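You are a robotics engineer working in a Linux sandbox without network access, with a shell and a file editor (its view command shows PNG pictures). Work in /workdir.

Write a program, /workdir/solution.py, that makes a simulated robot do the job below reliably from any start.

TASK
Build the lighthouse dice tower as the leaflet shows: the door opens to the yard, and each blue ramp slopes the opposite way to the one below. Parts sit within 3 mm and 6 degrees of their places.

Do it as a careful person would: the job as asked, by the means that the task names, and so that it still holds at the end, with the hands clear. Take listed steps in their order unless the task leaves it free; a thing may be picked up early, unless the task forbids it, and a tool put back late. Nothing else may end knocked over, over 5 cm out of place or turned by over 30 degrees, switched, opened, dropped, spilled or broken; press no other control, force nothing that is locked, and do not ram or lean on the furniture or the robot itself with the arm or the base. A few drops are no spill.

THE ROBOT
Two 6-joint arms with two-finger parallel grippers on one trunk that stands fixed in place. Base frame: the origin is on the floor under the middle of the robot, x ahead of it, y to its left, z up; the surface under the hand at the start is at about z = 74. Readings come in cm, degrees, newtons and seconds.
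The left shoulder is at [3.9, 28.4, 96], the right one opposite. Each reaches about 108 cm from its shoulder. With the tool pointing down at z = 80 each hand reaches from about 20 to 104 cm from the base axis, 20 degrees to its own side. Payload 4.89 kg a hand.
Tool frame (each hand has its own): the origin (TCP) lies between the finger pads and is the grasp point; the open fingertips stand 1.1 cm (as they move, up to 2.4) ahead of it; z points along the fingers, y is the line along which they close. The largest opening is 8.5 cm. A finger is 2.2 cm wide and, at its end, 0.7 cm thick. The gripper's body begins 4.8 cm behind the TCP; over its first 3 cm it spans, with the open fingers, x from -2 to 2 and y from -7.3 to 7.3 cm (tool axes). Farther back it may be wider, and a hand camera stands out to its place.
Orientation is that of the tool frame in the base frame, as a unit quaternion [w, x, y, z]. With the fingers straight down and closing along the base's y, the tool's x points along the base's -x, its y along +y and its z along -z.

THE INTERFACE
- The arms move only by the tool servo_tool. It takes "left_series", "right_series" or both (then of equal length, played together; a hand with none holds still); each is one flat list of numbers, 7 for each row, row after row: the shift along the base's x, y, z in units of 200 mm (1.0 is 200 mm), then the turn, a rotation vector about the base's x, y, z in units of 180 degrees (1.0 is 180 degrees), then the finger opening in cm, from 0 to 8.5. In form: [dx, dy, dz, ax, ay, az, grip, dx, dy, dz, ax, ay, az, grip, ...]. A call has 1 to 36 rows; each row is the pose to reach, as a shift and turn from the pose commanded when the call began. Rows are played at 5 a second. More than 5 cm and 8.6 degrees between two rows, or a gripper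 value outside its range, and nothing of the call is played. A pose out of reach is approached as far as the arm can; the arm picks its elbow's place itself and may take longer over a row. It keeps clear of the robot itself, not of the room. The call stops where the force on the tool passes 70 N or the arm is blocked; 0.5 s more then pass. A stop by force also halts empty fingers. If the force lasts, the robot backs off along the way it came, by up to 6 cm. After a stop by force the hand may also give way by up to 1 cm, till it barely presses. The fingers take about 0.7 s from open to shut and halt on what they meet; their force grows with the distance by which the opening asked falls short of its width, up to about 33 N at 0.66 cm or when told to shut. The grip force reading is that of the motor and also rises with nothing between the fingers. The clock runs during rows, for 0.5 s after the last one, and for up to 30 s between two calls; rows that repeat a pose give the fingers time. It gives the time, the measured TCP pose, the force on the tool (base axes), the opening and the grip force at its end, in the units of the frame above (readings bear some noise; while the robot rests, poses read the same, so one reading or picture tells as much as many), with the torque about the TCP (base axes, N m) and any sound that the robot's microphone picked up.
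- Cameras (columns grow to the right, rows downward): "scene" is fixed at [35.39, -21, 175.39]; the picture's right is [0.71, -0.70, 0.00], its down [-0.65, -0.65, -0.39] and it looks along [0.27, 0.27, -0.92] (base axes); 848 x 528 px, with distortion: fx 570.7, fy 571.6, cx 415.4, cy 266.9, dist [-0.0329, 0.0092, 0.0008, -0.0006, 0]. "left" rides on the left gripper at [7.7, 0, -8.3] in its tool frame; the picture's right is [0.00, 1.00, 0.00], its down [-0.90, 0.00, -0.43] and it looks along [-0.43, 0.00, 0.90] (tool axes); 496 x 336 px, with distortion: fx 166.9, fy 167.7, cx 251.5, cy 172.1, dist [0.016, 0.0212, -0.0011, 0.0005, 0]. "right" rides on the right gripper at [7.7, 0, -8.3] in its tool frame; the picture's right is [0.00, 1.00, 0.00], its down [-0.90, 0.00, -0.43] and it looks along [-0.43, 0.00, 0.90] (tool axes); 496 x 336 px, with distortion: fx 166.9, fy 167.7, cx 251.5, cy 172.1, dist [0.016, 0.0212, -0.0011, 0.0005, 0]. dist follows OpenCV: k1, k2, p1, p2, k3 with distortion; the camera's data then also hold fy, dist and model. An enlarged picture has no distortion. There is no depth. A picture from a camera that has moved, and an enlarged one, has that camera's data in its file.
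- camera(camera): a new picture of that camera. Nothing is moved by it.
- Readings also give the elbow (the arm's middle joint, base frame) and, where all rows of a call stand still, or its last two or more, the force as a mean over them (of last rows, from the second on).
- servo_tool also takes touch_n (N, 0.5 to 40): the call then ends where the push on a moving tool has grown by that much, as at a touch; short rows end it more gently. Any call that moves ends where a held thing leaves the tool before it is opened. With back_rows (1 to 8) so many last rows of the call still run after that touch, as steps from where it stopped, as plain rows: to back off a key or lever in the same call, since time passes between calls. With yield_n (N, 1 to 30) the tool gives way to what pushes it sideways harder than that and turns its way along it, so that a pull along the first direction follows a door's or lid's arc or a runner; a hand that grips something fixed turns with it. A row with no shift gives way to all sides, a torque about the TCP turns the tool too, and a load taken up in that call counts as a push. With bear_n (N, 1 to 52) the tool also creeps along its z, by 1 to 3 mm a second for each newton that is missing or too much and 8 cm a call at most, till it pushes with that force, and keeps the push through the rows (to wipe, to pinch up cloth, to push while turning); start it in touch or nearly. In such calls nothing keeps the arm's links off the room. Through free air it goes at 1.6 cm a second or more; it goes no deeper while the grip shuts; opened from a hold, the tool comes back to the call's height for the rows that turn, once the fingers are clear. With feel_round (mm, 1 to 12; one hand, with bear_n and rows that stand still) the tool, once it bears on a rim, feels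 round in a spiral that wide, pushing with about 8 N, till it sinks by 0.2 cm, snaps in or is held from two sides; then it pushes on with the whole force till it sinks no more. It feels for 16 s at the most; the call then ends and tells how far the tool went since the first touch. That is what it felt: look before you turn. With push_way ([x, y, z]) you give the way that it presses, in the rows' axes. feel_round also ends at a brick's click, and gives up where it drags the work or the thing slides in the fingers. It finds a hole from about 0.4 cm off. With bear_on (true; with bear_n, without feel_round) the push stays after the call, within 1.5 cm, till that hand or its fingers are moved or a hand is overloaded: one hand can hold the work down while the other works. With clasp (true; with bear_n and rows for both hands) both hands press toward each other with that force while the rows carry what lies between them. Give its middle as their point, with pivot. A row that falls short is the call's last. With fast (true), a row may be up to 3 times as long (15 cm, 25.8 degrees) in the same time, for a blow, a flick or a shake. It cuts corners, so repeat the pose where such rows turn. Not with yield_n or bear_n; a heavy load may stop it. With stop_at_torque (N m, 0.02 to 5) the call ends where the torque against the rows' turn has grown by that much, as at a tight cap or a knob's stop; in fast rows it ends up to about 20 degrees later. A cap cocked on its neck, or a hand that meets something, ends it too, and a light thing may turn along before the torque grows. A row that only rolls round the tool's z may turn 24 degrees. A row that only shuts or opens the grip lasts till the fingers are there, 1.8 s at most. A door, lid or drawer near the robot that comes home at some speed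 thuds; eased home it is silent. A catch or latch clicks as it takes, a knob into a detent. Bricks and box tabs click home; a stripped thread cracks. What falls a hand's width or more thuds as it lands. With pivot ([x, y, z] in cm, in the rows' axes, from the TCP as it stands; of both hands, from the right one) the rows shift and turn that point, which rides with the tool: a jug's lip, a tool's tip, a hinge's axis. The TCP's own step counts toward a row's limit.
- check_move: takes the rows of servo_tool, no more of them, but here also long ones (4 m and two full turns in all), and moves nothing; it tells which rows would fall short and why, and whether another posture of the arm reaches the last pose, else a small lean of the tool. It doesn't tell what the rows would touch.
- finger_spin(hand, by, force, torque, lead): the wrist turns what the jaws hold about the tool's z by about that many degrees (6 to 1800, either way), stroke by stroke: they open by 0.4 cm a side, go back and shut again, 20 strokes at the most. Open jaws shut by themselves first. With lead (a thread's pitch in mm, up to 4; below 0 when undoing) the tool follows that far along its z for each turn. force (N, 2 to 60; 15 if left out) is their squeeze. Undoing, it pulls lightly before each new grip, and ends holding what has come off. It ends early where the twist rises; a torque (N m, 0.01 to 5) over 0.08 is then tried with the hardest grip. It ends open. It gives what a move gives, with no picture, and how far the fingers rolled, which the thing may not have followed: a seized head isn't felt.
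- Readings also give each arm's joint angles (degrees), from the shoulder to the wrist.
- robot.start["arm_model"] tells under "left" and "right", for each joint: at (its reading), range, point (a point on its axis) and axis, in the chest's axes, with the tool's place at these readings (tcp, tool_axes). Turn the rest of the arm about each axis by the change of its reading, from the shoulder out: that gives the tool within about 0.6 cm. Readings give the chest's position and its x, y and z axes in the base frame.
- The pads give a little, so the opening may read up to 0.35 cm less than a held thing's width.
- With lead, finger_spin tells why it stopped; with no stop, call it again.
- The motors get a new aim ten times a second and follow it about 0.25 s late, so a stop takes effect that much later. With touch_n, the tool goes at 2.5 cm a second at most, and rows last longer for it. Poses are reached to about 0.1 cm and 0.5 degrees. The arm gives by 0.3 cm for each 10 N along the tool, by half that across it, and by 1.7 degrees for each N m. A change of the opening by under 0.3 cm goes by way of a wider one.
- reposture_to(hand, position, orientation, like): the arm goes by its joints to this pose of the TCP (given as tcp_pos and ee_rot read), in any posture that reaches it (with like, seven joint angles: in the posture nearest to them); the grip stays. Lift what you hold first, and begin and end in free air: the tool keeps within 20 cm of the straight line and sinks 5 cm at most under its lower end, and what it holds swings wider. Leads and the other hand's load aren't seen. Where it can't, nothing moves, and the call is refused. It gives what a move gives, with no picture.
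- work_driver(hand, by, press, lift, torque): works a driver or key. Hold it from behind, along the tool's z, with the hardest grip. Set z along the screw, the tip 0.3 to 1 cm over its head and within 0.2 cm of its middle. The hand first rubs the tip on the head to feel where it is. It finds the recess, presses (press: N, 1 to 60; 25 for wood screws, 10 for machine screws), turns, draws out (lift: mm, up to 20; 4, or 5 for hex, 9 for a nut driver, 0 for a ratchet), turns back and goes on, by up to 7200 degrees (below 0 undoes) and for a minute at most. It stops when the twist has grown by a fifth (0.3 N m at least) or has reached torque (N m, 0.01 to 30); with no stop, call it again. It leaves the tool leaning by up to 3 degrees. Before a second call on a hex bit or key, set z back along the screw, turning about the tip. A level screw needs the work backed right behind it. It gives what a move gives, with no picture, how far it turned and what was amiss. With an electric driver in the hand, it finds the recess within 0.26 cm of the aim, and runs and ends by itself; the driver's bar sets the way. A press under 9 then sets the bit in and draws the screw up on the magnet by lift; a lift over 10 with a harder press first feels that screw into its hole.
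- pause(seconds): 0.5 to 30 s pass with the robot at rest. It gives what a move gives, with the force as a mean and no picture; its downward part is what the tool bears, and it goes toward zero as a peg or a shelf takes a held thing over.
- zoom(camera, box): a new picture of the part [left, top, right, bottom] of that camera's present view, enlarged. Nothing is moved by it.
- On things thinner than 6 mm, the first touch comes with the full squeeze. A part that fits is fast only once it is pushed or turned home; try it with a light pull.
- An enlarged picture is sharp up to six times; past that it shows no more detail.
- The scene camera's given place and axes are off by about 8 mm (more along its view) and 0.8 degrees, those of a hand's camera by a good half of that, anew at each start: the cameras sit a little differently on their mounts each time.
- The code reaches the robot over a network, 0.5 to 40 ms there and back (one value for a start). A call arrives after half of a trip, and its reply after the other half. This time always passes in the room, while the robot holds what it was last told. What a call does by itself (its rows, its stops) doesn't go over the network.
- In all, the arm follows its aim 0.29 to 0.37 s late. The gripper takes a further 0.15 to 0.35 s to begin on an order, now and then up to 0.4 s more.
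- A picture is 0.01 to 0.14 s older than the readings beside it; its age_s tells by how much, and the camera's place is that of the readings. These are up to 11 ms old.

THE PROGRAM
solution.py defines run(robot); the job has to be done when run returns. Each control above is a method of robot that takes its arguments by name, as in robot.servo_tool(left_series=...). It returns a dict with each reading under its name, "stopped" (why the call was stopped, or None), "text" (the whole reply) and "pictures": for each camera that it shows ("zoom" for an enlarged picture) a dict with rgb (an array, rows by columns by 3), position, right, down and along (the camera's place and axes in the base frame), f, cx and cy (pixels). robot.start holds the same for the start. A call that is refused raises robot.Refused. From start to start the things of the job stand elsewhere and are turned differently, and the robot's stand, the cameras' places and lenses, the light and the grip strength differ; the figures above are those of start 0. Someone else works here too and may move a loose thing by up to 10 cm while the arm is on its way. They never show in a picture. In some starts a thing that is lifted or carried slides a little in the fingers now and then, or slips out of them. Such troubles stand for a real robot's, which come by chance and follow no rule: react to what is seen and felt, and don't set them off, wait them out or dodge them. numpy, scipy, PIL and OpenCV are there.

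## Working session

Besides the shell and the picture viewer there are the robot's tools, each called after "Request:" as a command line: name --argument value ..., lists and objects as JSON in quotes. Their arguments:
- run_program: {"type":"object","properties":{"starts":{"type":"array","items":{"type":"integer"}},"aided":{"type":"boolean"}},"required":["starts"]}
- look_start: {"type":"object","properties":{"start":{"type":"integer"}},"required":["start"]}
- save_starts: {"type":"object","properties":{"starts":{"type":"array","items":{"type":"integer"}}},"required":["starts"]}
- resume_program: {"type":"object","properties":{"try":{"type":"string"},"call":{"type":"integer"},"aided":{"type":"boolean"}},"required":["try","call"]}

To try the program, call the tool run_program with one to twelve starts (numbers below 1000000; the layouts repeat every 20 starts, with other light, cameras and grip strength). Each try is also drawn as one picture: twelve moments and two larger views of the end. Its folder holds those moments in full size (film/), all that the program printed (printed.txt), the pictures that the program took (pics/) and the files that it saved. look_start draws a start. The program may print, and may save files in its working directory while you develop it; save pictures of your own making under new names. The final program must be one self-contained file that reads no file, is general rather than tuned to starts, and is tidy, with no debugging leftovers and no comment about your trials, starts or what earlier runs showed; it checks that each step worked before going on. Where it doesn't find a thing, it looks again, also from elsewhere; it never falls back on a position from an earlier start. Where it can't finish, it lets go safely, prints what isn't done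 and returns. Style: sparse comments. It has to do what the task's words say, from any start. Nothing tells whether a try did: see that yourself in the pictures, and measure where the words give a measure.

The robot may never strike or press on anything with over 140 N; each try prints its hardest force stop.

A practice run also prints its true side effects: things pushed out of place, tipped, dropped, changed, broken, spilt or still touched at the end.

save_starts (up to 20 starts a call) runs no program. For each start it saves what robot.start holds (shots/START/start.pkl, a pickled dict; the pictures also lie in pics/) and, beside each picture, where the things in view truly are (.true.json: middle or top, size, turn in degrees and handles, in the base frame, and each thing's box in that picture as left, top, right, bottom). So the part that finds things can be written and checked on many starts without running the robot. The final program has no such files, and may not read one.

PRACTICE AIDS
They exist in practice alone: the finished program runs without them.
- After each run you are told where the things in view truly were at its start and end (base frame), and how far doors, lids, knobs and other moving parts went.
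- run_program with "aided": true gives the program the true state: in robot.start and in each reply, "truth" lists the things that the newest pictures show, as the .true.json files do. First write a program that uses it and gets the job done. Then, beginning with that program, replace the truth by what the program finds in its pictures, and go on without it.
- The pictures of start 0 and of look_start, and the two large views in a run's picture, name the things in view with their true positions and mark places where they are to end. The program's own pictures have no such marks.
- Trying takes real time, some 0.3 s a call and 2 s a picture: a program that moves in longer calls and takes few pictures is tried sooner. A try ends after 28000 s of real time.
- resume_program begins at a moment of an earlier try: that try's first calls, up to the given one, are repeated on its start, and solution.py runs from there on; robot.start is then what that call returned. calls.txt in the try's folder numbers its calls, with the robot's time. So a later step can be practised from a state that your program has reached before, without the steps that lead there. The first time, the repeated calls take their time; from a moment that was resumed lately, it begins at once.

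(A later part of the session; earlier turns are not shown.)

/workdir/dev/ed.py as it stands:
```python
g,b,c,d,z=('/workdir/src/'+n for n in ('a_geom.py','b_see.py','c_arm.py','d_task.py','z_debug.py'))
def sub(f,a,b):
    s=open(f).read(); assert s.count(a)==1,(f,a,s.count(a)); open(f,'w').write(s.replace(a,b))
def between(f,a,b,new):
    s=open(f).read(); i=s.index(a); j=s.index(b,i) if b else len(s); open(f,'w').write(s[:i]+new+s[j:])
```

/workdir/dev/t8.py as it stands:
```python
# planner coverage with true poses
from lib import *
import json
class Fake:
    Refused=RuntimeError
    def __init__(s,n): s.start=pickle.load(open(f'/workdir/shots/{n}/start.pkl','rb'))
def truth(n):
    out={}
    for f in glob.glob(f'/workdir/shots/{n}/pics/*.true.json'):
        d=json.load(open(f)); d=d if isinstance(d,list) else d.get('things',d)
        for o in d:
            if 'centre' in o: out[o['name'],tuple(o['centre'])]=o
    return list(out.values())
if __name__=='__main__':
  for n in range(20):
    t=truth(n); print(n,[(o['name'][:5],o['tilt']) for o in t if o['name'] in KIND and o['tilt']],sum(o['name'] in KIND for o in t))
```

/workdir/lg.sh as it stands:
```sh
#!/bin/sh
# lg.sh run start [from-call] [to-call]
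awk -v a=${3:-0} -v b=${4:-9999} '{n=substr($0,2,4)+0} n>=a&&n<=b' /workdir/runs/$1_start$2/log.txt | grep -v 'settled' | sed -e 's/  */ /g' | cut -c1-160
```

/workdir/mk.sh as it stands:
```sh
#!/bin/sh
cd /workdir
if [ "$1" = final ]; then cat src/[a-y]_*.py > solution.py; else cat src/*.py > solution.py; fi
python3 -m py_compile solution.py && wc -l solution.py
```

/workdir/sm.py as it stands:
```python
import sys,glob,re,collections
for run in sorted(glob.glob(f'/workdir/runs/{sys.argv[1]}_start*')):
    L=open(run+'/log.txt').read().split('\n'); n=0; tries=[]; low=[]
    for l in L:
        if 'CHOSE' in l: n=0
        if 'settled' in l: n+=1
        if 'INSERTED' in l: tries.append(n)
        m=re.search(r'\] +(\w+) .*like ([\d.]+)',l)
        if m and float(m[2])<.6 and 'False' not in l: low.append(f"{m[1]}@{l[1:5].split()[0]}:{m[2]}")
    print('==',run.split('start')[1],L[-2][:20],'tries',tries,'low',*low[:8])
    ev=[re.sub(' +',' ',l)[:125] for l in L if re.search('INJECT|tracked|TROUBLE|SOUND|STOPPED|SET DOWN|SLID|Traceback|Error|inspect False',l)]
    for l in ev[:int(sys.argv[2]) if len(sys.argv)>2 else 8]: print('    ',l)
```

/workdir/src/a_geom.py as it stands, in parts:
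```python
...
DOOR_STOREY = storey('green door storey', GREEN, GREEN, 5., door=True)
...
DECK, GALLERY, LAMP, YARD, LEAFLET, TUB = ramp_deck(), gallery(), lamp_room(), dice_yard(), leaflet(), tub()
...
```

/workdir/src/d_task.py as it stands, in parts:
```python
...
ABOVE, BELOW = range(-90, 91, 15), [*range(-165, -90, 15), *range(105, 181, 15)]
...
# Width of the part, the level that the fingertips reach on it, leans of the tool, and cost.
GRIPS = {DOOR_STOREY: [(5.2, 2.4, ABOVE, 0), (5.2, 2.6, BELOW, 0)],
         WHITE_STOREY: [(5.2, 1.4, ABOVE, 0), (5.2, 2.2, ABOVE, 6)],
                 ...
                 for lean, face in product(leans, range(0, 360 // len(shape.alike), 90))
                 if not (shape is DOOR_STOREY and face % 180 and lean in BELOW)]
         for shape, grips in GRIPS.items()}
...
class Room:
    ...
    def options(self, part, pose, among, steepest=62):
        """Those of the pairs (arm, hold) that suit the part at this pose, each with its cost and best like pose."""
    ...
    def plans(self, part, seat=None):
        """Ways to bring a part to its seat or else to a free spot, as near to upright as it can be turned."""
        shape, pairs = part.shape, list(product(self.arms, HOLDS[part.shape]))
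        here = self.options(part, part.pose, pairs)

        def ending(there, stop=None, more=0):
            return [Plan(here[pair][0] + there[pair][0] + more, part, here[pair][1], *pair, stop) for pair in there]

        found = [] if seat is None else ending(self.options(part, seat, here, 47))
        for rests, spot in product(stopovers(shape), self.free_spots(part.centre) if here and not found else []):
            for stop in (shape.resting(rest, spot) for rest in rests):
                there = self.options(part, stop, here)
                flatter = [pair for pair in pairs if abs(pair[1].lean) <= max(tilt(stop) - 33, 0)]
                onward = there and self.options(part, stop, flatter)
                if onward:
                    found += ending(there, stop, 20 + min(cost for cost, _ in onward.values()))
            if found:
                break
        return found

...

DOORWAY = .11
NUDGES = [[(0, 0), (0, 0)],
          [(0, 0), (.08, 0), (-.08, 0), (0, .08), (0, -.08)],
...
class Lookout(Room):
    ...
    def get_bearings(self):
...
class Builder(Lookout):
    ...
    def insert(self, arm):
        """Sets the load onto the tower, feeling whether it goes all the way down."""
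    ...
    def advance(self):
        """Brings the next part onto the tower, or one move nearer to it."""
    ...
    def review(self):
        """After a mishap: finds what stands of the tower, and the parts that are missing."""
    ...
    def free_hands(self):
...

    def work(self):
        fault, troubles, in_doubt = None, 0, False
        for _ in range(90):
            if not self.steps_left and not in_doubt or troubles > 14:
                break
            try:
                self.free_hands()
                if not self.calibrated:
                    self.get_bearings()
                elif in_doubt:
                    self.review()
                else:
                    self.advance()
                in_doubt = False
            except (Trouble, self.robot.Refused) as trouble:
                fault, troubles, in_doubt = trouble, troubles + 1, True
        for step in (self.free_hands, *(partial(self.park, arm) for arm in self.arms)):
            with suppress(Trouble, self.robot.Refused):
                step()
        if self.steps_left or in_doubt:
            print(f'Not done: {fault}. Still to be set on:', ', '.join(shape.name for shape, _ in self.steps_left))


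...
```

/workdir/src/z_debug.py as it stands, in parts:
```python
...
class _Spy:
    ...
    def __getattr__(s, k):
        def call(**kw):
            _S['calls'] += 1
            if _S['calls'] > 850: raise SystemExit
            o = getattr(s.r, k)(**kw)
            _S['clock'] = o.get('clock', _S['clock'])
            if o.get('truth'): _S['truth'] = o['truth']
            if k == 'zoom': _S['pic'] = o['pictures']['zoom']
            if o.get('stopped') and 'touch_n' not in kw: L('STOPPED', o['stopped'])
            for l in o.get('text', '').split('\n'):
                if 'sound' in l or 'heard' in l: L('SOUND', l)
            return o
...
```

```bash
cd /workdir && cp -r src /tmp/src_016 && python3 - <<'E'
import sys; sys.path.insert(0,'/workdir/dev')
from ed import *
sub(d,"GRIPS = {DOOR_STOREY: [(5.2, 2.4, ABOVE, 0), (5.2, 2.6, BELOW, 0)],",
"GRIPS = {DOOR_STOREY: [(5.2, 2.4, ABOVE, 0), (5.2, 3.2, ABOVE, 6), (5.2, 1.9, BELOW, 0), (5.2, 4.3, BELOW, 6)],")
sub(d,"if not (shape is DOOR_STOREY and face % 180 and lean in BELOW)]","if not (shape is DOOR_STOREY and face % 180 and lean in BELOW and level < 4)]")
sub(d,"ending(self.options(part, seat, here, 47))","ending(self.options(part, seat, here, 33))")
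between(d,"    def work(self):","        for step in (self.free_hands,",'''    def work(self):
        fault, in_doubt, moves = None, False, Counter()
        while (self.steps_left or in_doubt) and moves[self.highest] < PATIENCE:
            moves[self.highest] += 1
            try:
                self.free_hands()
                if not self.calibrated:
                    self.get_bearings()
                elif in_doubt:
                    self.review()
                else:
                    self.advance()
                in_doubt = False
            except (Trouble, self.robot.Refused) as trouble:
                fault, in_doubt = trouble, True
''')
sub(d,"DOORWAY = .11\n","DOORWAY, PATIENCE = .11, 30\n")
E
./mk.sh
```

```text
1655 solution.py
```

View /workdir/start0/pics/000_scene.png

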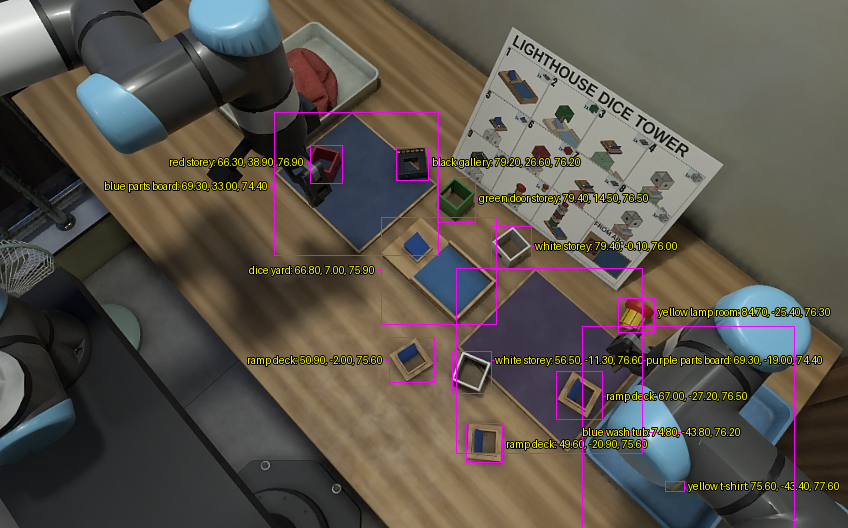

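```bash
cd /workdir && python3 - <<'E'
import sys; sys.path.insert(0,'/workdir/dev')
from ed import *
sub(d,"ending(self.options(part, seat, here, 33))","ending(self.options(part, seat, here, 47 if shape is LAMP else 33))")
sub(d,"""        fault, in_doubt, moves = None, False, Counter()
        while (self.steps_left or in_doubt) and moves[self.highest] < PATIENCE:
            moves[self.highest] += 1
""","""        fault, in_doubt, moves = 'the next part cannot be taken', False, Counter()
        while (self.steps_left or in_doubt) and moves[len(self.tower)] < MOVES_PER_STEP:
            moves[len(self.tower)] += 1
""")
sub(d,"DOORWAY, PATIENCE = .11, 30\n","DOORWAY, MOVES_PER_STEP = .11, 24\n")
sub(z,"if _S['calls'] > 850","if _S['calls'] > 1100")
E
./mk.sh; cat dev/t21.py; export OMP_NUM_THREADS=1 OPENBLAS_NUM_THREADS=1; timeout 500 python3 dev/t21.py | cut -c1-150 | head -80
```

```text
1655 solution.py
from t8 import *
def room(n,level):
    r=Builder(Fake(n)); T=truth(n); y=[o for o in T if o['name']=='dice yard'][0]
    r.tower=[Thing(YARD,rigid((y['centre'][0],y['centre'][1]+5.5,74),(0,0,-90)))]
    r.fixtures=[Thing(LEAFLET,rigid((88,y['centre'][1],74))@LEAFLET_LEAN)]
    while len(r.tower)<=level: r.tower.append(Thing(r.steps_left[0][0],r.seat()))
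    return r
def show(r,sh,pose,txt):
    part=Thing(sh,pose); r.loose=[part]; out=[]
    for k in range(5):
        t=time.process_time()
        try: p=r.choose([part])
        except Exception as e: out.append('NONE '+repr(e)[:40]); break
        out.append(f"{p.arm.hand[0]} w{p.hold.width} l{p.hold.lean} c{p.cost:.0f} {'seat' if p.stop is None else 'stop%d'%round(tilt(p.stop))} {time.process_time()-t:.1f}s")
        if p.stop is None: break
        part.pose=p.stop if not(sh is DECK and 60<tilt(p.stop)<80) else sh.resting(spin(z=20),(*p.stop[:2,3],74))
    print(sh.name,txt,'|',' -> '.join(out))
if __name__=='__main__':
  for level,(sh,_) in enumerate(STEPS):
    if level in (3,4,6): continue
    r=room(0,level); Y=r.tower[0].pose
    rests=[('up',spin())]+[('side',s) for s in on_its_side(sh,79 if sh is LAMP else 90)[:2]]+[('flip',s) for s in upside_down(sh)]
    for name,rest in rests:
        show(r,sh,sh.resting(spin(z=20)@rest,(60,-20,74)),name+' free')
        q=sh.resting(Y@rest,(0,0,75.4)); loc=apply(inv(placed(Y,(0,0,0)))@q,sh.corners)
        show(r,sh,shifted(q,apply(Y,(14.85-loc[:,0].max(),4.85-loc[:,1].max(),0))*(1,1,0)),name+' corner')
green door storey up free | l w5.2 l0 c2 seat 2.4s
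green door storey up corner | l w5.2 l0 c3 seat 3.1s
green door storey side free | r w5.2 l-45 c32 stop0 3.5s -> l w5.2 l0 c2 seat 2.7s
green door storey side corner | l w5.2 l-90 c38 stop90 3.8s -> r w5.2 l-30 c32 stop0 3.5s -> r w5.2 l0 c2 seat 2.3s
green door storey side free | r w5.2 l-45 c32 stop0 2.4s -> r w5.2 l0 c2 seat 1.9s
green door storey side corner | l w5.2 l-90 c38 stop90 2.1s -> r w5.2 l-30 c32 stop0 2.6s -> l w5.2 l0 c2 seat 1.7s
green door storey flip free | r w5.2 l150 c38 stop90 6.2s -> r w5.2 l45 c32 stop0 2.6s -> r w5.2 l0 c2 seat 1.5s
green door storey flip corner | r w5.2 l150 c38 stop90 2.9s -> r w5.2 l45 c32 stop0 2.6s -> l w5.2 l0 c2 seat 1.7s
ramp deck up free | l w5.8 l0 c3 seat 1.2s
ramp deck up corner | l w4.3 l0 c26 seat 0.7s
ramp deck side free | r w5.8 l-75 c32 stop70 2.6s -> l w5.8 l0 c3 seat 1.5s
ramp deck side corner | r w5.8 l-30 c20 seat 0.3s
ramp deck side free | r w5.8 l-75 c32 stop70 2.5s -> l w5.8 l0 c3 seat 1.4s
ramp deck side corner | r w5.8 l-30 c19 seat 0.3s
ramp deck flip free | r w5.8 l-105 c41 stop70 2.1s -> l w5.8 l0 c3 seat 1.4s
ramp deck flip corner | l w4.3 l180 c50 stop159 2.8s -> r w5.8 l120 c39 stop70 1.6s -> l w5.8 l0 c3 seat 1.2s
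white storey up free | l w5.2 l0 c3 seat 1.9s
white storey up corner | l w5.2 l15 c9 seat 1.7s
white storey side free | r w5.2 l-45 c32 stop0 1.1s -> l w5.2 l0 c3 seat 2.0s
white storey side corner | l w5.2 l-90 c38 stop90 2.0s -> r w5.2 l-30 c15 seat 0.4s
ramp deck up free | l w5.8 l0 c3 seat 1.4s
ramp deck up corner | l w4.3 l0 c26 seat 0.6s
ramp deck side free | r w5.8 l-75 c32 stop70 2.9s -> l w5.8 l0 c3 seat 1.5s
ramp deck side corner | r w5.8 l-30 c20 seat 0.2s
ramp deck side free | r w5.8 l-75 c32 stop70 2.8s -> l w5.8 l0 c3 seat 1.4s
ramp deck side corner | r w5.8 l-30 c19 seat 0.2s
ramp deck flip free | r w5.8 l-105 c41 stop70 1.9s -> l w5.8 l0 c3 seat 1.4s
ramp deck flip corner | r w4.3 l165 c57 stop159 1.5s -> r w5.8 l120 c39 stop70 1.6s -> l w5.8 l0 c3 seat 1.3s
black gallery up free | l w6 l0 c3 seat 1.4s
black gallery up corner | l w6 l0 c20 seat 0.6s
black gallery side free | r w6 l-75 c34 stop90 3.0s -> r w6 l-30 c15 seat 0.4s
black gallery side corner | r w6 l-30 c19 seat 0.3s
black gallery flip free | r w6 l150 c38 stop90 2.2s -> r w6 l45 c32 stop0 1.4s -> l w6 l0 c3 seat 1.4s
black gallery flip corner | l w6 l180 c46 stop180 1.8s -> r w6 l150 c38 stop90 2.1s -> l w6 l45 c32 stop0 1.5s -> l w6 l0 c3 seat 1.5s
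lamp room up free | l w5.2 l0 c0 seat 2.7s
lamp room up corner | l w5.2 l0 c0 seat 2.7s
lamp room side free | r w5.2 l-30 c10 seat 0.6s
lamp room side corner | l w5.2 l-75 c34 stop79 2.7s -> l w5.2 l-30 c10 seat 1.0s
lamp room flip free | r w3.8 l135 c39 stop79 3.2s -> r w5.2 l-30 c11 seat 0.8s
lamp room flip corner | r w3.8 l135 c41 stop79 2.6s -> r w5.2 l-30 c11 seat 0.9s
```

Request:
run_program --starts '[202,205,217,207,209,211,214,218]'

```text
start 202: the program ran to its end; ended at 1141 s after 402 calls; force stops 0; side effects: none; picture: runs/017_start202/film.png
truly, at the start (base frame, cm): green door storey middle [53.5, -7.8, 77.4], turned -105.0 degrees; ramp deck middle [51.1, 41.0, 76.5], turned 67.0 degrees; white storey middle [50.4, 25.6, 76.9], turned 180.0 degrees; ramp deck middle [46.1, -24.1, 76.1], turned -165.0 degrees; red storey middle [62.6, 29.9, 76.9], turned -168.0 degrees; ramp deck middle [43.3, 1.9, 75.6], turned 108.0 degrees; white storey middle [54.8, -18.0, 76.9], turned 174.0 degrees; black gallery middle [68.5, 5.7, 75.3], turned 2.0 degrees; yellow lamp room middle [84.0, -24.0, 76.6], turned -165.0 degrees; yellow t-shirt middle [65.6, -43.4, 77.6]; blue parts board middle [59.3, 33.0, 74.4], turned -90.0 degrees; blue wash tub middle [64.8, -43.8, 76.2], turned 90.0 degrees; red t-shirt middle [64.0, 57.4, 77.6]; purple parts board middle [59.3, -19.0, 74.4], turned -90.0 degrees; white wash tub middle [64.8, 57.8, 76.2], turned 90.0 degrees; lighthouse leaflet middle [84.7, 11.0, 87.3], turned -89.0 degrees
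truly, at the end (base frame, cm): green door storey middle [56.8, 12.5, 77.9], turned -90.0 degrees; ramp deck middle [56.8, 12.5, 86.3], turned -91.0 degrees; white storey middle [56.8, 12.5, 83.2], turned 179.0 degrees; ramp deck middle [46.1, -24.1, 76.1], turned -165.0 degrees; red storey middle [56.8, 12.6, 88.0], turned 0.0 degrees; ramp deck middle [56.8, 12.5, 81.5], turned 89.0 degrees; white storey middle [54.8, -18.0, 76.9], turned 174.0 degrees; black gallery middle [68.5, 5.2, 75.3], turned -9.0 degrees; yellow lamp room middle [84.0, -24.0, 76.6], turned -165.0 degrees; red t-shirt middle [64.0, 57.4, 77.6]; yellow t-shirt middle [65.6, -43.4, 77.6]; blue wash tub middle [64.8, -43.8, 76.2], turned 90.0 degrees; white wash tub middle [64.8, 57.8, 76.2], turned 90.0 degrees; blue parts board middle [59.3, 33.0, 74.4], turned -90.0 degrees
Not done: the red storey slipped out. Still to be set on: ramp deck, white storey, black gallery, lamp room

start 205: the program ran to its end; ended at 505 s after 141 calls; force stops 0; side effects: none; picture: runs/017_start205/film.png
truly, at the start (base frame, cm): green door storey middle [43.7, 6.3, 76.5], turned 113.0 degrees; ramp deck middle [43.2, 24.0, 75.6], turned -12.0 degrees; white storey middle [60.9, 47.1, 76.9], turned 88.0 degrees; ramp deck middle [47.0, -13.8, 76.5], turned 153.0 degrees; red storey middle [57.3, 37.5, 76.9], turned -105.0 degrees; ramp deck middle [67.1, -19.6, 76.5], turned 136.0 degrees; white storey middle [56.8, -12.8, 76.9], turned 149.0 degrees; black gallery middle [69.3, 36.1, 76.2], turned 65.0 degrees; yellow lamp room middle [69.0, 6.1, 76.6], turned 175.0 degrees; purple parts board middle [56.3, -13.8, 74.4], turned -90.0 degrees; blue parts board middle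 [59.3, 38.0, 74.4], turned -90.0 degrees; dice yard middle [56.8, 12.0, 75.9], turned -90.0 degrees; red t-shirt middle [64.0, 62.4, 77.6]; yellow t-shirt middle [65.6, -38.4, 77.6]; white wash tub middle [64.8, 62.8, 76.2], turned 90.0 degrees; blue wash tub middle [64.8, -38.8, 76.2], turned 90.0 degrees
truly, at the end (base frame, cm): green door storey middle [57.3, 12.6, 78.2], turned 98.0 degrees; ramp deck middle [43.2, 24.0, 75.6], turned -12.0 degrees; white storey middle [60.9, 47.1, 76.9], turned 88.0 degrees; ramp deck middle [47.0, -13.8, 76.5], turned 153.0 degrees; red storey middle [57.3, 37.5, 76.9], turned -105.0 degrees; ramp deck middle [67.1, -19.6, 76.5], turned 136.0 degrees; white storey middle [56.8, -12.8, 76.9], turned 149.0 degrees; black gallery middle [69.3, 36.1, 76.2], turned 65.0 degrees; yellow lamp room middle [69.0, 6.1, 76.6], turned 175.0 degrees; red t-shirt middle [64.0, 62.4, 77.6]; blue parts board middle [59.3, 38.0, 74.4], turned -90.0 degrees; yellow t-shirt middle [65.6, -38.4, 77.6]; blue wash tub middle [64.8, -38.8, 76.2], turned 90.0 degrees; white wash tub middle [64.8, 62.8, 76.2], turned 90.0 degrees
Not done: the green door storey slipped out. Still to be set on: green door storey, ramp deck, white storey, ramp deck, red storey, ramp deck, white storey, black gallery, lamp room

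start 217: the program ran to its end; ended at 781 s after 437 calls; force stops 0; side effects: none; picture: runs/017_start217/film.png
truly, at the start (base frame, cm): green door storey middle [82.8, -6.4, 76.5], turned -90.0 degrees; ramp deck middle [94.5, 27.5, 75.6], turned -49.0 degrees; white storey middle [78.5, 29.3, 76.9], turned 61.0 degrees; ramp deck middle [79.6, -19.2, 76.5], turned -128.0 degrees; red storey middle [66.8, 26.8, 76.9], turned -15.0 degrees; ramp deck middle [98.0, -32.5, 75.6], turned 5.0 degrees; white storey middle [68.8, -37.8, 76.9], turned -90.0 degrees; black gallery middle [82.2, 8.6, 75.9], turned -170.0 degrees; yellow lamp room middle [67.2, -18.0, 77.5], turned 77.0 degrees; purple parts board middle [74.3, -29.0, 74.4], turned -90.0 degrees; blue parts board middle [74.3, 23.0, 74.4], turned -90.0 degrees; dice yard middle [71.8, -3.0, 75.9], turned -90.0 degrees; yellow t-shirt middle [80.6, -53.4, 77.6]; blue wash tub middle [79.8, -53.8, 76.2], turned 90.0 degrees; red t-shirt middle [79.0, 47.4, 77.6]; white wash tub middle [79.8, 47.8, 76.2], turned 90.0 degrees
truly, at the end (base frame, cm): green door storey middle [71.8, 2.4, 77.9], turned -90.0 degrees; ramp deck middle [71.8, 2.4, 86.3], turned -91.0 degrees; white storey middle [71.8, 2.4, 83.2], turned 90.0 degrees; ramp deck middle [71.8, 2.4, 81.5], turned 90.0 degrees; red storey middle [71.8, 2.4, 87.9], turned 89.0 degrees; ramp deck middle [71.8, 2.4, 91.1], turned 89.0 degrees; white storey middle [71.8, 2.4, 92.7], turned -91.0 degrees; black gallery middle [71.9, 2.3, 95.5], turned -1.0 degrees; yellow lamp room middle [71.9, 2.4, 97.6], turned 119.0 degrees

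start 207: the program ran to its end; ended at 2341 s after 800 calls; force stops 0; side effects: tower ramp0 on the floor; picture: runs/017_start207/film.png
truly, at the start (base frame, cm): green door storey middle [60.9, -6.4, 77.4], turned 178.0 degrees; ramp deck middle [44.7, 40.5, 75.6], turned 78.0 degrees; white storey middle [50.9, 11.8, 76.0], turned -171.0 degrees; ramp deck middle [55.5, -15.9, 76.1], turned -112.0 degrees; red storey middle [77.6, 15.1, 76.0], turned 171.0 degrees; ramp deck middle [78.1, -20.5, 76.5], turned -12.0 degrees; white storey middle [67.6, -17.3, 76.9], turned 158.0 degrees; black gallery middle [69.1, 39.3, 76.2], turned 141.0 degrees; yellow lamp room middle [76.4, -3.1, 77.5], turned -143.0 degrees; purple parts board middle [69.3, -14.0, 74.4], turned -90.0 degrees; yellow t-shirt middle [75.6, -38.4, 77.6]; blue wash tub middle [74.8, -38.8, 76.2], turned 90.0 degrees; blue parts board middle [68.3, 37.0, 74.4], turned -91.0 degrees; dice yard middle [66.8, 12.0, 75.9], turned -90.0 degrees; lighthouse leaflet middle [94.7, 12.1, 87.3], turned -91.0 degrees
truly, at the end (base frame, cm): green door storey middle [66.8, 17.5, 77.9], turned -90.0 degrees; ramp deck middle [11.3, 66.3, 0.9], turned 66.0 degrees; white storey middle [66.8, 17.4, 83.2], turned -180.0 degrees; ramp deck middle [66.8, 17.4, 81.5], turned 90.0 degrees; red storey middle [66.8, 17.4, 88.0], turned -180.0 degrees; ramp deck middle [66.8, 17.4, 86.3], turned -90.0 degrees; white storey middle [67.6, -17.3, 76.9], turned 158.0 degrees; black gallery middle [69.1, 39.3, 76.2], turned 141.0 degrees; yellow lamp room middle [76.4, -3.1, 77.5], turned -143.0 degrees
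Not done: the ramp deck is not in sight. Still to be set on: ramp deck, white storey, black gallery, lamp room

start 209: the program ran to its end; ended at 2508 s after 872 calls; force stops 0; side effects: none; picture: runs/017_start209/film.png
truly, at the start (base frame, cm): green door storey middle [67.7, -2.4, 76.5], turned -66.0 degrees; ramp deck middle [68.6, 9.2, 75.6], turned -32.0 degrees; white storey middle [66.3, 20.0, 76.9], turned -169.0 degrees; ramp deck middle [43.7, -23.1, 75.6], turned 131.0 degrees; red storey middle [45.7, 24.4, 76.5], turned 128.0 degrees; ramp deck middle [67.9, -31.2, 76.5], turned 153.0 degrees; white storey middle [57.3, -16.0, 76.9], turned -132.0 degrees; black gallery middle [73.4, 29.6, 75.5], turned 137.0 degrees; yellow lamp room middle [68.0, -18.6, 77.5], turned -26.0 degrees; blue parts board middle [59.3, 28.0, 74.4], turned -90.0 degrees; yellow t-shirt middle [65.6, -48.4, 77.6]; blue wash tub middle [64.8, -48.8, 76.2], turned 90.0 degrees; purple parts board middle [59.3, -24.0, 74.4], turned -90.0 degrees; dice yard middle [56.8, 2.0, 75.9], turned -90.0 degrees; lighthouse leaflet middle [85.2, -1.4, 87.3], turned -93.0 degrees; red t-shirt middle [64.0, 52.4, 77.6]
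truly, at the end (base frame, cm): green door storey middle [56.8, 8.3, 78.2], turned -90.0 degrees; ramp deck middle [35.9, 22.0, 75.6], turned 45.0 degrees; white storey middle [35.9, -17.9, 76.0], turned 90.0 degrees; ramp deck middle [56.9, 8.8, 81.8], turned 90.0 degrees; red storey middle [37.9, -27.8, 76.0], turned 0.0 degrees; ramp deck middle [44.0, 34.1, 75.6], turned -135.0 degrees; white storey middle [41.9, 9.9, 76.0], turned -135.0 degrees; black gallery middle [73.4, 29.6, 75.5], turned 137.0 degrees; yellow lamp room middle [68.0, -18.6, 77.5], turned -26.0 degrees; red t-shirt middle [64.0, 52.4, 77.6]; yellow t-shirt middle [65.6, -48.4, 77.6]; blue wash tub middle [64.8, -48.8, 76.2], turned 90.0 degrees; white wash tub middle [64.8, 52.8, 76.2], turned 90.0 degrees; blue parts board middle [59.3, 28.0, 74.4], turned -90.0 degrees
Not done: the top of the tower is not where it was. Still to be set on: ramp deck, white storey, ramp deck, red storey, ramp deck, white storey, black gallery, lamp room

start 211: the program ran to its end; ended at 1937 s after 722 calls; force stops 0; side effects: none; picture: runs/017_start211/film.png
truly, at the start (base frame, cm): green door storey middle [66.0, -25.1, 77.4], turned -144.0 degrees; ramp deck middle [62.7, 26.9, 76.5], turned 114.0 degrees; white storey middle [79.9, 39.1, 76.7], turned -120.0 degrees; ramp deck middle [50.8, -11.8, 75.6], turned -49.0 degrees; red storey middle [78.3, 26.5, 76.9], turned 84.0 degrees; ramp deck middle [90.2, -22.3, 75.6], turned 112.0 degrees; white storey middle [55.4, -29.6, 76.4], turned -7.0 degrees; black gallery middle [77.8, 17.1, 75.8], turned -96.0 degrees; yellow lamp room middle [77.9, -2.5, 76.6], turned -16.0 degrees; blue parts board middle [68.1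, 31.8, 74.4], turned -89.0 degrees; purple parts board middle [69.3, -19.0, 74.4], turned -90.0 degrees; dice yard middle [66.8, 7.0, 75.9], turned -90.0 degrees; yellow t-shirt middle [75.6, -43.4, 77.6]; blue wash tub middle [74.8, -43.8, 76.2], turned 90.0 degrees; red t-shirt middle [74.0, 57.4, 77.6]
truly, at the end (base frame, cm): green door storey middle [66.8, 12.4, 77.9], turned -91.0 degrees; ramp deck middle [66.8, 12.4, 81.5], turned 89.0 degrees; white storey middle [66.7, 12.5, 83.2], turned -91.0 degrees; ramp deck middle [66.7, 12.5, 86.3], turned -91.0 degrees; red storey middle [66.7, 12.5, 88.0], turned 89.0 degrees; ramp deck middle [96.9, -13.4, 75.2], turned 144.0 degrees; white storey middle [55.4, -29.6, 76.4], turned -7.0 degrees; black gallery middle [77.8, 17.1, 75.8], turned -96.0 degrees; yellow lamp room middle [77.9, -2.5, 76.6], turned -16.0 degrees; red t-shirt middle [74.0, 57.4, 77.6]
Not done: the ramp deck is not in sight. Still to be set on: ramp deck, white storey, black gallery, lamp room

start 214: the program ran to its end; ended at 1116 s after 523 calls; force stops 0; side effects: none; picture: runs/017_start214/film.png
truly, at the start (base frame, cm): green door storey middle [45.3, -11.5, 77.0], turned 137.0 degrees; ramp deck middle [69.4, 1.0, 75.6], turned 159.0 degrees; white storey middle [71.3, 37.2, 76.7], turned 92.0 degrees; ramp deck middle [67.3, -9.5, 76.5], turned 93.0 degrees; red storey middle [62.6, 37.3, 76.9], turned -173.0 degrees; ramp deck middle [68.0, -27.3, 76.5], turned 6.0 degrees; white storey middle [40.7, -25.3, 76.0], turned -100.0 degrees; black gallery middle [62.0, 22.9, 76.2], turned 95.0 degrees; yellow lamp room middle [63.7, -18.2, 77.5], turned 19.0 degrees; purple parts board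 middle [59.3, -19.0, 74.4], turned -90.0 degrees; yellow t-shirt middle [65.6, -43.4, 77.6]; blue wash tub middle [64.8, -43.8, 76.2], turned 90.0 degrees; blue parts board middle [59.3, 33.0, 74.4], turned -90.0 degrees; lighthouse leaflet middle [85.3, 13.1, 87.3], turned -88.0 degrees; dice yard middle [56.8, 7.0, 75.9], turned -90.0 degrees; red t-shirt middle [64.0, 57.4, 77.6]
truly, at the end (base frame, cm): green door storey middle [56.7, 12.5, 77.9], turned -90.0 degrees; ramp deck middle [56.7, 12.5, 81.5], turned 90.0 degrees; white storey middle [56.7, 12.5, 83.2], turned 90.0 degrees; ramp deck middle [56.7, 12.5, 91.1], turned 90.0 degrees; red storey middle [56.7, 12.5, 87.9], turned 0.0 degrees; ramp deck middle [56.7, 12.5, 86.3], turned -90.0 degrees; white storey middle [56.7, 12.5, 92.7], turned -90.0 degrees; black gallery middle [56.8, 12.5, 95.5], turned 90.0 degrees; yellow lamp room middle [56.8, 12.5, 97.6], turned -169.0 degrees; red t-shirt middle [64.0, 57.4, 77.6]; yellow t-shirt middle [65.6, -43.4, 77.6]; blue wash tub middle [64.8, -43.8, 76.2], turned 90.0 degrees; white wash tub middle [64.8, 57.8, 76.2], turned 90.0 degrees; blue parts board middle [59.3, 33.0, 74.4], turned -90.0 degrees

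start 218: the program ran to its end; ended at 949 s after 495 calls; force stops 0; side effects: none; picture: runs/017_start218/film.png
truly, at the start (base frame, cm): green door storey middle [50.5, 17.1, 77.4], turned -162.0 degrees; ramp deck middle [46.9, 9.2, 75.6], turned -178.0 degrees; white storey middle [39.3, 27.0, 76.0], turned 68.0 degrees; ramp deck middle [41.2, -21.7, 75.6], turned -106.0 degrees; red storey middle [54.6, 33.8, 76.9], turned 118.0 degrees; ramp deck middle [53.5, -14.0, 76.5], turned 147.0 degrees; white storey middle [54.9, -24.7, 76.9], turned 126.0 degrees; black gallery middle [61.9, 22.9, 76.2], turned -113.0 degrees; yellow lamp room middle [70.2, 10.6, 76.6], turned 4.0 degrees; purple parts board middle [59.3, -24.0, 74.4], turned -90.0 degrees; blue parts board middle [59.3, 28.0, 74.4], turned -90.0 degrees; red t-shirt middle [64.0, 52.4, 77.6]; dice yard middle [56.8, 2.0, 75.9], turned -90.0 degrees; white wash tub middle [64.8, 52.8, 76.2], turned 90.0 degrees; lighthouse leaflet middle [85.8, -11.9, 87.3], turned -90.0 degrees; yellow t-shirt middle [65.6, -48.4, 77.6]
truly, at the end (base frame, cm): green door storey middle [56.8, 7.4, 77.9], turned -90.0 degrees; ramp deck middle [56.8, 7.4, 81.5], turned 90.0 degrees; white storey middle [56.8, 7.4, 83.2], turned 90.0 degrees; ramp deck middle [56.8, 7.4, 91.1], turned 90.0 degrees; red storey middle [56.8, 7.4, 87.9], turned 90.0 degrees; ramp deck middle [56.8, 7.4, 86.3], turned -90.0 degrees; white storey middle [56.7, 7.4, 92.7], turned 180.0 degrees; black gallery middle [56.7, 7.5, 95.5], turned -90.0 degrees; yellow lamp room middle [56.7, 7.5, 97.6], turned 177.0 degrees; red t-shirt middle [64.0, 52.4, 77.6]; yellow t-shirt middle [65.6, -48.4,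 77.6]; white wash tub middle [64.8, 52.8, 76.2], turned 90.0 degrees; blue wash tub middle [64.8, -48.8, 76.2], turned 90.0 degrees; blue parts board middle [59.3, 28.0, 74.4], turned -90.0 degrees
```

```bash
cd /workdir && python3 sm.py 017 22 | cut -c1-135 | grep -A23 -E '^== (202|205|209|211)' | head -110
```

```text
== 202 [402 1140.9   526] E tries [1, 3, 1, 1, 1] low locate@63:0.24 locate@87:0.21 locate@240:0.51 locate@281:0.36
     [ 57 117.2 42] INJECT tumble green door storey [ 50.8 -10.01 88.19] yaw -104.9 tilt 71.3
     [ 58 119.2 42] SOUND heard: thud
     [ 59 121.8 42] TROUBLE in play Trouble('the green door storey slipped out')
     [ 93 182.1 61] tracked green door storey [43.21 10.4 78.97] yaw -72.7 tilt 179.7
     [108 243.8 82] SET DOWN [ 40.26 -10.27 76.56] yaw 135.1 tilt 90.0
     [122 284.2 91] SET DOWN [34.09 -4.01 73.9 ] yaw -180.0 tilt 0.1
     [235 473.0 126] INJECT carry ramp deck [52.36 31.79 86.77] yaw 23.9 tilt 0.3
     [237 477.4 126] TROUBLE in play Trouble('the ramp deck slipped out')
     [246 501.5 143] tracked ramp deck [52.75 30.63 74.85] yaw 20.2 tilt 0.2
     [276 561.4 155] INJECT tumble red storey [69.26 29.51 84.37] yaw -78.1 tilt 57.7
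     [278 565.9 155] TROUBLE in play Trouble('the red storey slipped out')
     [287 580.5 160] tracked red storey [72.13 11.58 74.02] yaw -0.1 tilt 0.5
== 205 [141  505.2   269] E tries [] low locate@61:0.42 locate@85:0.48
     [ 56 112.1 39] INJECT tumble green door storey [45.36 10.64 87.81] yaw 112.7 tilt 70.2
     [ 57 113.9 39] SOUND heard: thud
     [ 58 116.3 39] TROUBLE in play Trouble('the green door storey slipped out')
     [ 89 174.6 66] tracked green door storey [56.97 14.91 78.5 ] yaw -81.4 tilt 96.5
== 207 [800 2340.9  1352] E tries [1, 1, 1, 1, 1] low locate@63:0.27 locate@87:0.26 locate@183:0.47 locate@193:0.32 locate@195:0.27 loc
     [ 58 122.9 41] INJECT tumble green door storey [ 64.27 -11.42 84.88] yaw 177.6 tilt 57.8
     [ 60 127.7 41] TROUBLE in play Trouble('the green door storey slipped out')
     [110 200.5 61] tracked green door storey [44.96 -6.1 76.55] yaw 17.6 tilt 90.2
     [126 269.0 86] SET DOWN [40.09 9.85 73.99] yaw -45.1 tilt 0.0
     [178 379.8 107] INJECT tumble ramp deck [37.65 39.96 87.16] yaw 78.8 tilt 73.5
     [179 381.9 107] SOUND heard: thud, thud, thud
     [180 384.6 107] TROUBLE in play Trouble('the ramp deck slipped out')
     [286 676.2 255] INJECT tumble ramp deck [ 73.52 -23.4 82.88] yaw -13.3 tilt 56.3
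     [288 681.0 255] TROUBLE in play Trouble('the ramp deck slipped out')
     [307 748.1 301] tracked ramp deck [ 74.19 -19.64 74.95] yaw 16.1 tilt 0.5
     [379 934.7 393] INJECT over red storey [66.83 17.7 89.37] yaw -89.5 tilt 0.1
     [381 939.2 393] TROUBLE in play Trouble('the red storey slipped out')
     [394 972.1 421] tracked red storey [65.93 25.67 74.89] yaw 79.4 tilt 0.3
     [447 1125.1 494] TROUBLE in advance Trouble('the ramp deck is not in sight')
     [475 1211.8 571] TROUBLE in advance Trouble('the ramp deck is not in sight')
     [503 1306.7 636] TROUBLE in advance Trouble('the ramp deck is not in sight')
     [533 1405.7 700] TROUBLE in advance Trouble('the ramp deck is not in sight')
     [563 1518.9 797] TROUBLE in advance Trouble('the ramp deck is not in sight')
--
== 209 [872 2507.8  1006] E tries [3, 1, 1, 1, 1, 1] low locate@63:0.32 locate@87:0.32 locate@172:0.47 locate@182:0.49 locate@184:0.37 
     [ 57 117.2 40] INJECT carry green door storey [60.87 7.54 79.44] yaw -89.9 tilt 0.0
     [ 59 121.5 40] TROUBLE in play Trouble('the green door storey slipped out')
     [ 91 180.6 66] tracked green door storey [62.53 9.47 74.84] yaw -110.9 tilt 22.3
     [106 227.0 78] SET DOWN [43.82 -1.74 76.43] yaw -134.8 tilt 89.7
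     [166 344.9 106] INJECT tumble ramp deck [75.98 4.51 86.55] yaw -29.8 tilt 59.9
     [167 346.9 106] SOUND heard: thud
     [168 349.6 106] TROUBLE in play Trouble('the ramp deck slipped out')
     [210 487.4 199] tracked ramp deck [74.32 9.1 77.05] yaw 2.7 tilt 119.0
     [269 610.9 221] INJECT tumble ramp deck [ 63.08 -30.93 87.36] yaw 153.1 tilt 71.6
     [270 612.7 221] SOUND heard: thud
     [271 615.4 221] TROUBLE in play Trouble('the ramp deck slipped out')
     [283 650.4 237] tracked ramp deck [ 61.62 -32.98 74.91] yaw -166.3 tilt 1.5
     [354 800.1 279] SET DOWN [42.06 8.38 76.43] yaw -90.2 tilt 70.1
     [397 892.9 301] INJECT over white storey [56.77 7.43 93.75] yaw -90.2 tilt 0.2
     [399 897.2 301] TROUBLE in play Trouble('the white storey slipped out')
     [413 927.0 306] TROUBLE in sight_tower Trouble('the top of the tower is not where it was')
     [418 941.4 307] SET DOWN [41.97 9.9 73.96] yaw -45.0 tilt 0.3
     [436 979.0 317] TROUBLE in sight_tower Trouble('the top of the tower is not where it was')
     [441 993.1 318] SET DOWN [35.85 21.92 73.97] yaw 45.0 tilt 0.5
     [459 1038.6 333] TROUBLE in sight_tower Trouble('the top of the tower is not where it was')
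     [464 1053.9 334] SET DOWN [ 38.01 -27.95 73.94] yaw -90.1 tilt 0.3
     [487 1097.5 352] TROUBLE in sight_tower Trouble('the top of the tower is not where it was')
== 211 [722 1937.2  1089] E tries [7, 1, 3, 3, 2] low locate@334:0.49 locate@341:0.48 locate@343:0.46 locate@345:0.52 locate@365:0.50 l
     [274 429.1 85] inhand SLID [-0.059, -0.014, 2.005] [ 0.05 -0.01 -4. ] yaw -90.1 tilt 0.4 5.22 like 0.79 
     [279 435.1 86] INJECT over red storey [66.45 12.34 89.27] yaw -91.4 tilt 0.3
     [281 439.9 86] TROUBLE in play Trouble('the red storey slipped out')
     [328 515.5 96] INJECT tumble ramp deck [ 91.09 -18.72 84.99] yaw 111.4 tilt 49.6
     [329 517.6 96] SOUND heard: thud
     [330 520.1 96] TROUBLE in play Trouble('the ramp deck slipped out')
     [372 685.9 230] TROUBLE in advance Trouble('the ramp deck is not in sight')
     [402 794.4 302] TROUBLE in advance Trouble('the ramp deck is not in sight')
     [434 914.1 388] TROUBLE in advance Trouble('the ramp deck is not in sight')
     [467 1041.0 469] TROUBLE in advance Trouble('the ramp deck is not in sight')
     [498 1153.5 545] TROUBLE in advance Trouble('the ramp deck is not in sight')
     [530 1270.5 623] TROUBLE in advance Trouble('the ramp deck is not in sight')
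     [561 1378.2 703] TROUBLE in advance Trouble('the ramp deck is not in sight')
     [591 1471.9 768] TROUBLE in advance Trouble('the ramp deck is not in sight')
     [623 1593.6 869] TROUBLE in advance Trouble('the ramp deck is not in sight')
     [657 1713.0 945] TROUBLE in advance Trouble('the ramp deck is not in sight')
     [690 1825.7 1017] TROUBLE in advance Trouble('the ramp deck is not in sight')
== 214 [523 1115.9   296] E tries [2, 1, 1, 1, 1, 1, 1, 1, 1] low locate@63:0.24 locate@87:0.25 locate@203:0.52 locate@253:0.31 locate@
     [ 57 115.8 42] INJECT tumble green door storey [40.96 -6.93 87.3 ] yaw 139.9 tilt 66.1
     [ 58 117.6 42] SOUND heard: thud
     [ 59 120.4 42] TROUBLE in play Trouble('the green door storey slipped out')
     [ 93 179.3 54] tracked green door storey [45.32 0.35 73.92] yaw 172.0 tilt 0.3
     [197 369.6 86] INJECT carry ramp deck [64.21 -1.66 86.74] yaw 142.7 tilt 1.2
```

```bash
cd /workdir && ./lg.sh 017 202 287 402 | cut -c1-140 | head -40; echo; ./lg.sh 017 205 85 141 | cut -c1-140 | head -40
```

```text
[287 580.5 160] locate track_down red storey [72.13 11.58 74.02] yaw -0.1 tilt 0.5 like 0.79 
[287 580.5 160] tracked red storey [72.13 11.58 74.02] yaw -0.1 tilt 0.5
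[287 580.5 160] around [66.37 28.75 75.96] None
[287 580.5 160] REVIEWED 4 [56.77 12.63 73.93] yaw -89.9 tilt 0.0
[287 580.5 161] CHOSE red storey [72.13 11.58 74.02] yaw -0.1 tilt 0.5 left 5.2 15 21 False
[289 585.6 162] inspect True [72.08 11.65 74. ] yaw -0.3 tilt 0.4 like 0.74 
[295 596.5 162] inhand [-0.386, 0.116, 2.514] [ 0.9 0.11 -4.45] yaw 0.1 tilt 14.8 5.21 like 0.77 
[297 599.9 163] tower [56.74 12.68 84.63] yaw -90.5 tilt 0.0 moved [0.03 0.01 0.01] like 0.80 
[298 599.9 163] inhand [-0.382, 0.135, 2.544] [ 0.89 0.13 -4.48] yaw -89.7 tilt 14.7 5.21 like 0.74 
[301 604.0 163] inhand [-0.415, 0.113, 2.512] [ 0.92 0.12 -4.45] yaw -89.7 tilt 14.6 5.21 like 0.74 
[303 608.0 163] touch at [56.99 12.56 90.47] short 0.33 [0.1, -0.2, 1.4]
[303 608.0 163] INSERTED [ 0.01 -0.02 0. ] q [ 15.2 25.6 91.7 103. 86.1 14. ]
[303 608.0 163] centred [ 0.03 -0.03] [ 0.03 -0.03] [0.1, -0.2, 1.4]
[306 611.8 164] confirm True levels 5 [56.71 12.67 85.96] yaw -90.4 tilt 0.3 like 0.75 
[306 611.8 173] CHOSE ramp deck [ 46.08 -24.08 76.15] yaw -164.7 tilt 168.3 right 5.8 -165 27 [41.58 -6.42 76.4 ] yaw -135.0 tilt 159.0
[309 626.9 180] inspect True [ 46.42 -23.97 74.42] yaw -164.9 tilt 12.0 like 0.76 
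[311 637.4 183] wayup True ramp deck [ 46.1 -24.06 76.16] yaw -164.7 tilt 168.3 [0.74] like 0.75 
[311 637.4 191] CHOSE ramp deck [ 46.1 -24.06 76.16] yaw -164.7 tilt 168.3 right 5.8 -165 27 [41.58 -6.42 76.4 ] yaw -135.0 tilt 159.0
[313 651.5 196] inspect True [ 46.38 -23.96 74.44] yaw -165.0 tilt 11.9 like 0.76 
[315 660.8 198] wayup True ramp deck [ 46.1 -24.06 76.17] yaw -164.7 tilt 168.3 [0.72] like 0.73 
[315 660.8 205] CHOSE ramp deck [ 46.1 -24.06 76.17] yaw -164.7 tilt 168.3 right 5.8 -165 27 [41.58 -6.42 76.4 ] yaw -135.0 tilt 159.0
[317 672.5 211] inspect True [ 46.41 -23.97 74.44] yaw -165.0 tilt 12.0 like 0.76 
[319 682.5 214] wayup True ramp deck [ 46.08 -24.08 76.14] yaw -164.6 tilt 168.1 [0.72] like 0.73 
[319 682.5 222] CHOSE ramp deck [ 46.08 -24.08 76.14] yaw -164.6 tilt 168.1 right 5.8 -165 27 [41.58 -6.42 76.4 ] yaw -135.0 tilt 159.0
[321 696.6 228] inspect True [ 46.39 -23.98 74.45] yaw -164.9 tilt 12.0 like 0.78 
[323 706.4 230] wayup True ramp deck [ 46.09 -24.07 76.17] yaw -164.7 tilt 168.3 [0.71] like 0.73 
[323 706.4 239] CHOSE ramp deck [ 46.09 -24.07 76.17] yaw -164.7 tilt 168.3 right 5.8 -165 27 [41.58 -6.42 76.4 ] yaw -135.0 tilt 159.0
[325 720.0 244] inspect True [ 46.37 -23.97 74.43] yaw -165.0 tilt 11.9 like 0.76 
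[327 729.1 246] wayup True ramp deck [ 46.11 -24.07 76.17] yaw -164.7 tilt 168.2 [0.72] like 0.73 
[327 729.1 253] CHOSE ramp deck [ 46.11 -24.07 76.17] yaw -164.7 tilt 168.2 right 5.8 -165 27 [41.58 -6.42 76.4 ] yaw -135.0 tilt 159.0
[329 741.2 258] inspect True [ 46.39 -23.96 74.43] yaw -164.9 tilt 11.9 like 0.76 
[331 750.0 260] wayup True ramp deck [ 46.1 -24.04 76.15] yaw -164.5 tilt 168.1 [0.72] like 0.73 
[331 750.0 267] CHOSE ramp deck [ 46.1 -24.04 76.15] yaw -164.5 tilt 168.1 right 5.8 -165 27 [41.58 -6.42 76.4 ] yaw -135.0 tilt 159.0
[333 762.1 272] inspect True [ 46.41 -23.97 74.44] yaw -164.9 tilt 12.0 like 0.76 
[335 771.2 275] wayup True ramp deck [ 46.12 -24.08 76.16] yaw -164.6 tilt 168.1 [0.72] like 0.73 
[335 771.2 284] CHOSE ramp deck [ 46.12 -24.08 76.16] yaw -164.6 tilt 168.1 right 5.8 -165 27 [41.58 -6.42 76.4 ] yaw -135.0 tilt 159.0
[337 786.5 291] inspect True [ 46.39 -23.95 74.43] yaw -165.0 tilt 12.0 like 0.76 
[339 796.5 293] wayup True ramp deck [ 46.09 -24.07 76.17] yaw -164.8 tilt 168.4 [0.72] like 0.74 
[339 796.5 300] CHOSE ramp deck [ 46.09 -24.07 76.17] yaw -164.8 tilt 168.4 right 5.8 -165 27 [41.58 -6.42 76.4 ] yaw -135.0 tilt 159.0
[341 808.9 306] inspect True [ 46.4 -23.96 74.42] yaw -165.0 tilt 11.9 like 0.77 

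[ 85 162.4 57] locate check_top green door storey [57.47 13.99 78.56] yaw -9.9 tilt 108.4 like 0.48 
[ 85 162.4 57] confirm False levels 0 [56.79 17.41 75.36] yaw -89.9 tilt 0.0 False
[ 89 174.6 66] locate track_down green door storey [56.97 14.91 78.5 ] yaw -81.4 tilt 96.5 like 0.76 
[ 89 174.6 66] tracked green door storey [56.97 14.91 78.5 ] yaw -81.4 tilt 96.5
[ 89 174.6 66] around [47.03 6.82 75.96] None
[ 89 174.6 66] REVIEWED 0 [56.79 17.41 73.96] yaw -89.9 tilt 0.0
[ 89 174.6 71] CHOSE green door storey [56.97 14.91 78.5 ] yaw -81.4 tilt 96.5 left 5.2 -45 37 [42. 4. 73.96] yaw -45.0 tilt 0.0
[ 91 189.7 78] inspect True [57.73 10.06 77.85] yaw 8.9 tilt 84.4 like 0.72 
[ 91 189.7 79] CHOSE green door storey [57.73 10.06 77.85] yaw 8.9 tilt 84.4 left 5.2 -30 14 False
[ 94 206.5 84] inspect True [57.06 14.93 78.34] yaw -82.2 tilt 95.7 like 0.84 
[ 94 206.5 90] CHOSE green door storey [57.06 14.93 78.34] yaw -82.2 tilt 95.7 left 5.2 -45 37 [42. 4. 73.96] yaw -45.0 tilt 0.0
[ 97 226.6 94] inspect True [57.73 10.08 77.8 ] yaw -172.1 tilt 84.4 like 0.73 
[ 97 226.6 98] CHOSE green door storey [57.73 10.08 77.8 ] yaw -172.1 tilt 84.4 left 5.2 45 33 [42. 4. 73.96] yaw -135.0 tilt 0.0
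[ 99 238.7 103] inspect True [56.99 14.81 78.49] yaw -81.5 tilt 95.5 like 0.75 
[ 99 238.7 109] CHOSE green door storey [56.99 14.81 78.49] yaw -81.5 tilt 95.5 left 5.2 -45 37 [42. 4. 73.96] yaw -45.0 tilt 0.0
[101 252.7 114] inspect True [57.72 10.07 77.83] yaw -171.9 tilt 84.5 like 0.71 
[101 252.7 119] CHOSE green door storey [57.72 10.07 77.83] yaw -171.9 tilt 84.5 left 5.2 45 33 [42. 4. 73.96] yaw -135.0 tilt 0.0
[103 266.2 123] inspect True [56.97 14.86 78.47] yaw -81.5 tilt 95.6 like 0.77 
[103 266.2 128] CHOSE green door storey [56.97 14.86 78.47] yaw -81.5 tilt 95.6 left 5.2 -45 37 [42. 4. 73.96] yaw -45.0 tilt 0.0
[105 279.0 132] inspect True [57.72 10.07 77.81] yaw -172.1 tilt 84.5 like 0.72 
[105 279.0 137] CHOSE green door storey [57.72 10.07 77.81] yaw -172.1 tilt 84.5 left 5.2 45 33 [42. 4. 73.96] yaw -135.0 tilt 0.0
[107 291.1 142] inspect True [56.98 14.87 78.45] yaw -81.5 tilt 95.5 like 0.76 
[107 291.1 149] CHOSE green door storey [56.98 14.87 78.45] yaw -81.5 tilt 95.5 left 5.2 -45 37 [42. 4. 73.96] yaw -45.0 tilt 0.0
[109 306.6 153] inspect True [57.71 10.05 77.81] yaw -172.0 tilt 84.4 like 0.71 
[109 306.6 159] CHOSE green door storey [57.71 10.05 77.81] yaw -172.0 tilt 84.4 left 5.2 45 33 [42. 4. 73.96] yaw -135.0 tilt 0.0
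[111 319.6 163] inspect True [56.97 14.89 78.45] yaw -81.4 tilt 95.6 like 0.77 
[111 319.6 168] CHOSE green door storey [56.97 14.89 78.45] yaw -81.4 tilt 95.6 left 5.2 -45 37 [42. 4. 73.96] yaw -45.0 tilt 0.0
[113 332.7 173] inspect True [57.69 10.05 77.84] yaw 8.9 tilt 84.4 like 0.74 
[113 332.7 174] CHOSE green door storey [57.69 10.05 77.84] yaw 8.9 tilt 84.4 left 5.2 -30 14 False
[116 348.1 178] inspect True [57.06 14.92 78.34] yaw -82.2 tilt 95.6 like 0.83 
[116 348.1 184] CHOSE green door storey [57.06 14.92 78.34] yaw -82.2 tilt 95.6 left 5.2 -45 37 [42. 4. 73.96] yaw -45.0 tilt 0.0
[119 366.7 187] inspect True [57.63 10.17 77.64] yaw 9.4 tilt 83.3 like 0.72 
[119 366.7 188] CHOSE green door storey [57.63 10.17 77.64] yaw 9.4 tilt 83.3 left 5.2 -30 14 False
[122 380.4 192] inspect True [57.04 14.92 78.33] yaw -82.2 tilt 95.7 like 0.83 
[122 380.4 197] CHOSE green door storey [57.04 14.92 78.33] yaw -82.2 tilt 95.7 left 5.2 -45 37 [42. 4. 73.96] yaw -45.0 tilt 0.0
[125 398.5 201] inspect True [57.74 10.05 77.85] yaw -172.0 tilt 84.5 like 0.72 
[125 398.5 206] CHOSE green door storey [57.74 10.05 77.85] yaw -172.0 tilt 84.5 left 5.2 45 33 [42. 4. 73.96] yaw -135.0 tilt 0.0
[127 411.5 211] inspect True [56.98 14.85 78.47] yaw -81.5 tilt 95.5 like 0.76 
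[127 411.5 217] CHOSE green door storey [56.98 14.85 78.47] yaw -81.5 tilt 95.5 left 5.2 -45 37 [42. 4. 73.96] yaw -45.0 tilt 0.0
[129 425.5 221] inspect True [57.71 10.09 77.81] yaw -172.0 tilt 84.5 like 0.71 
```

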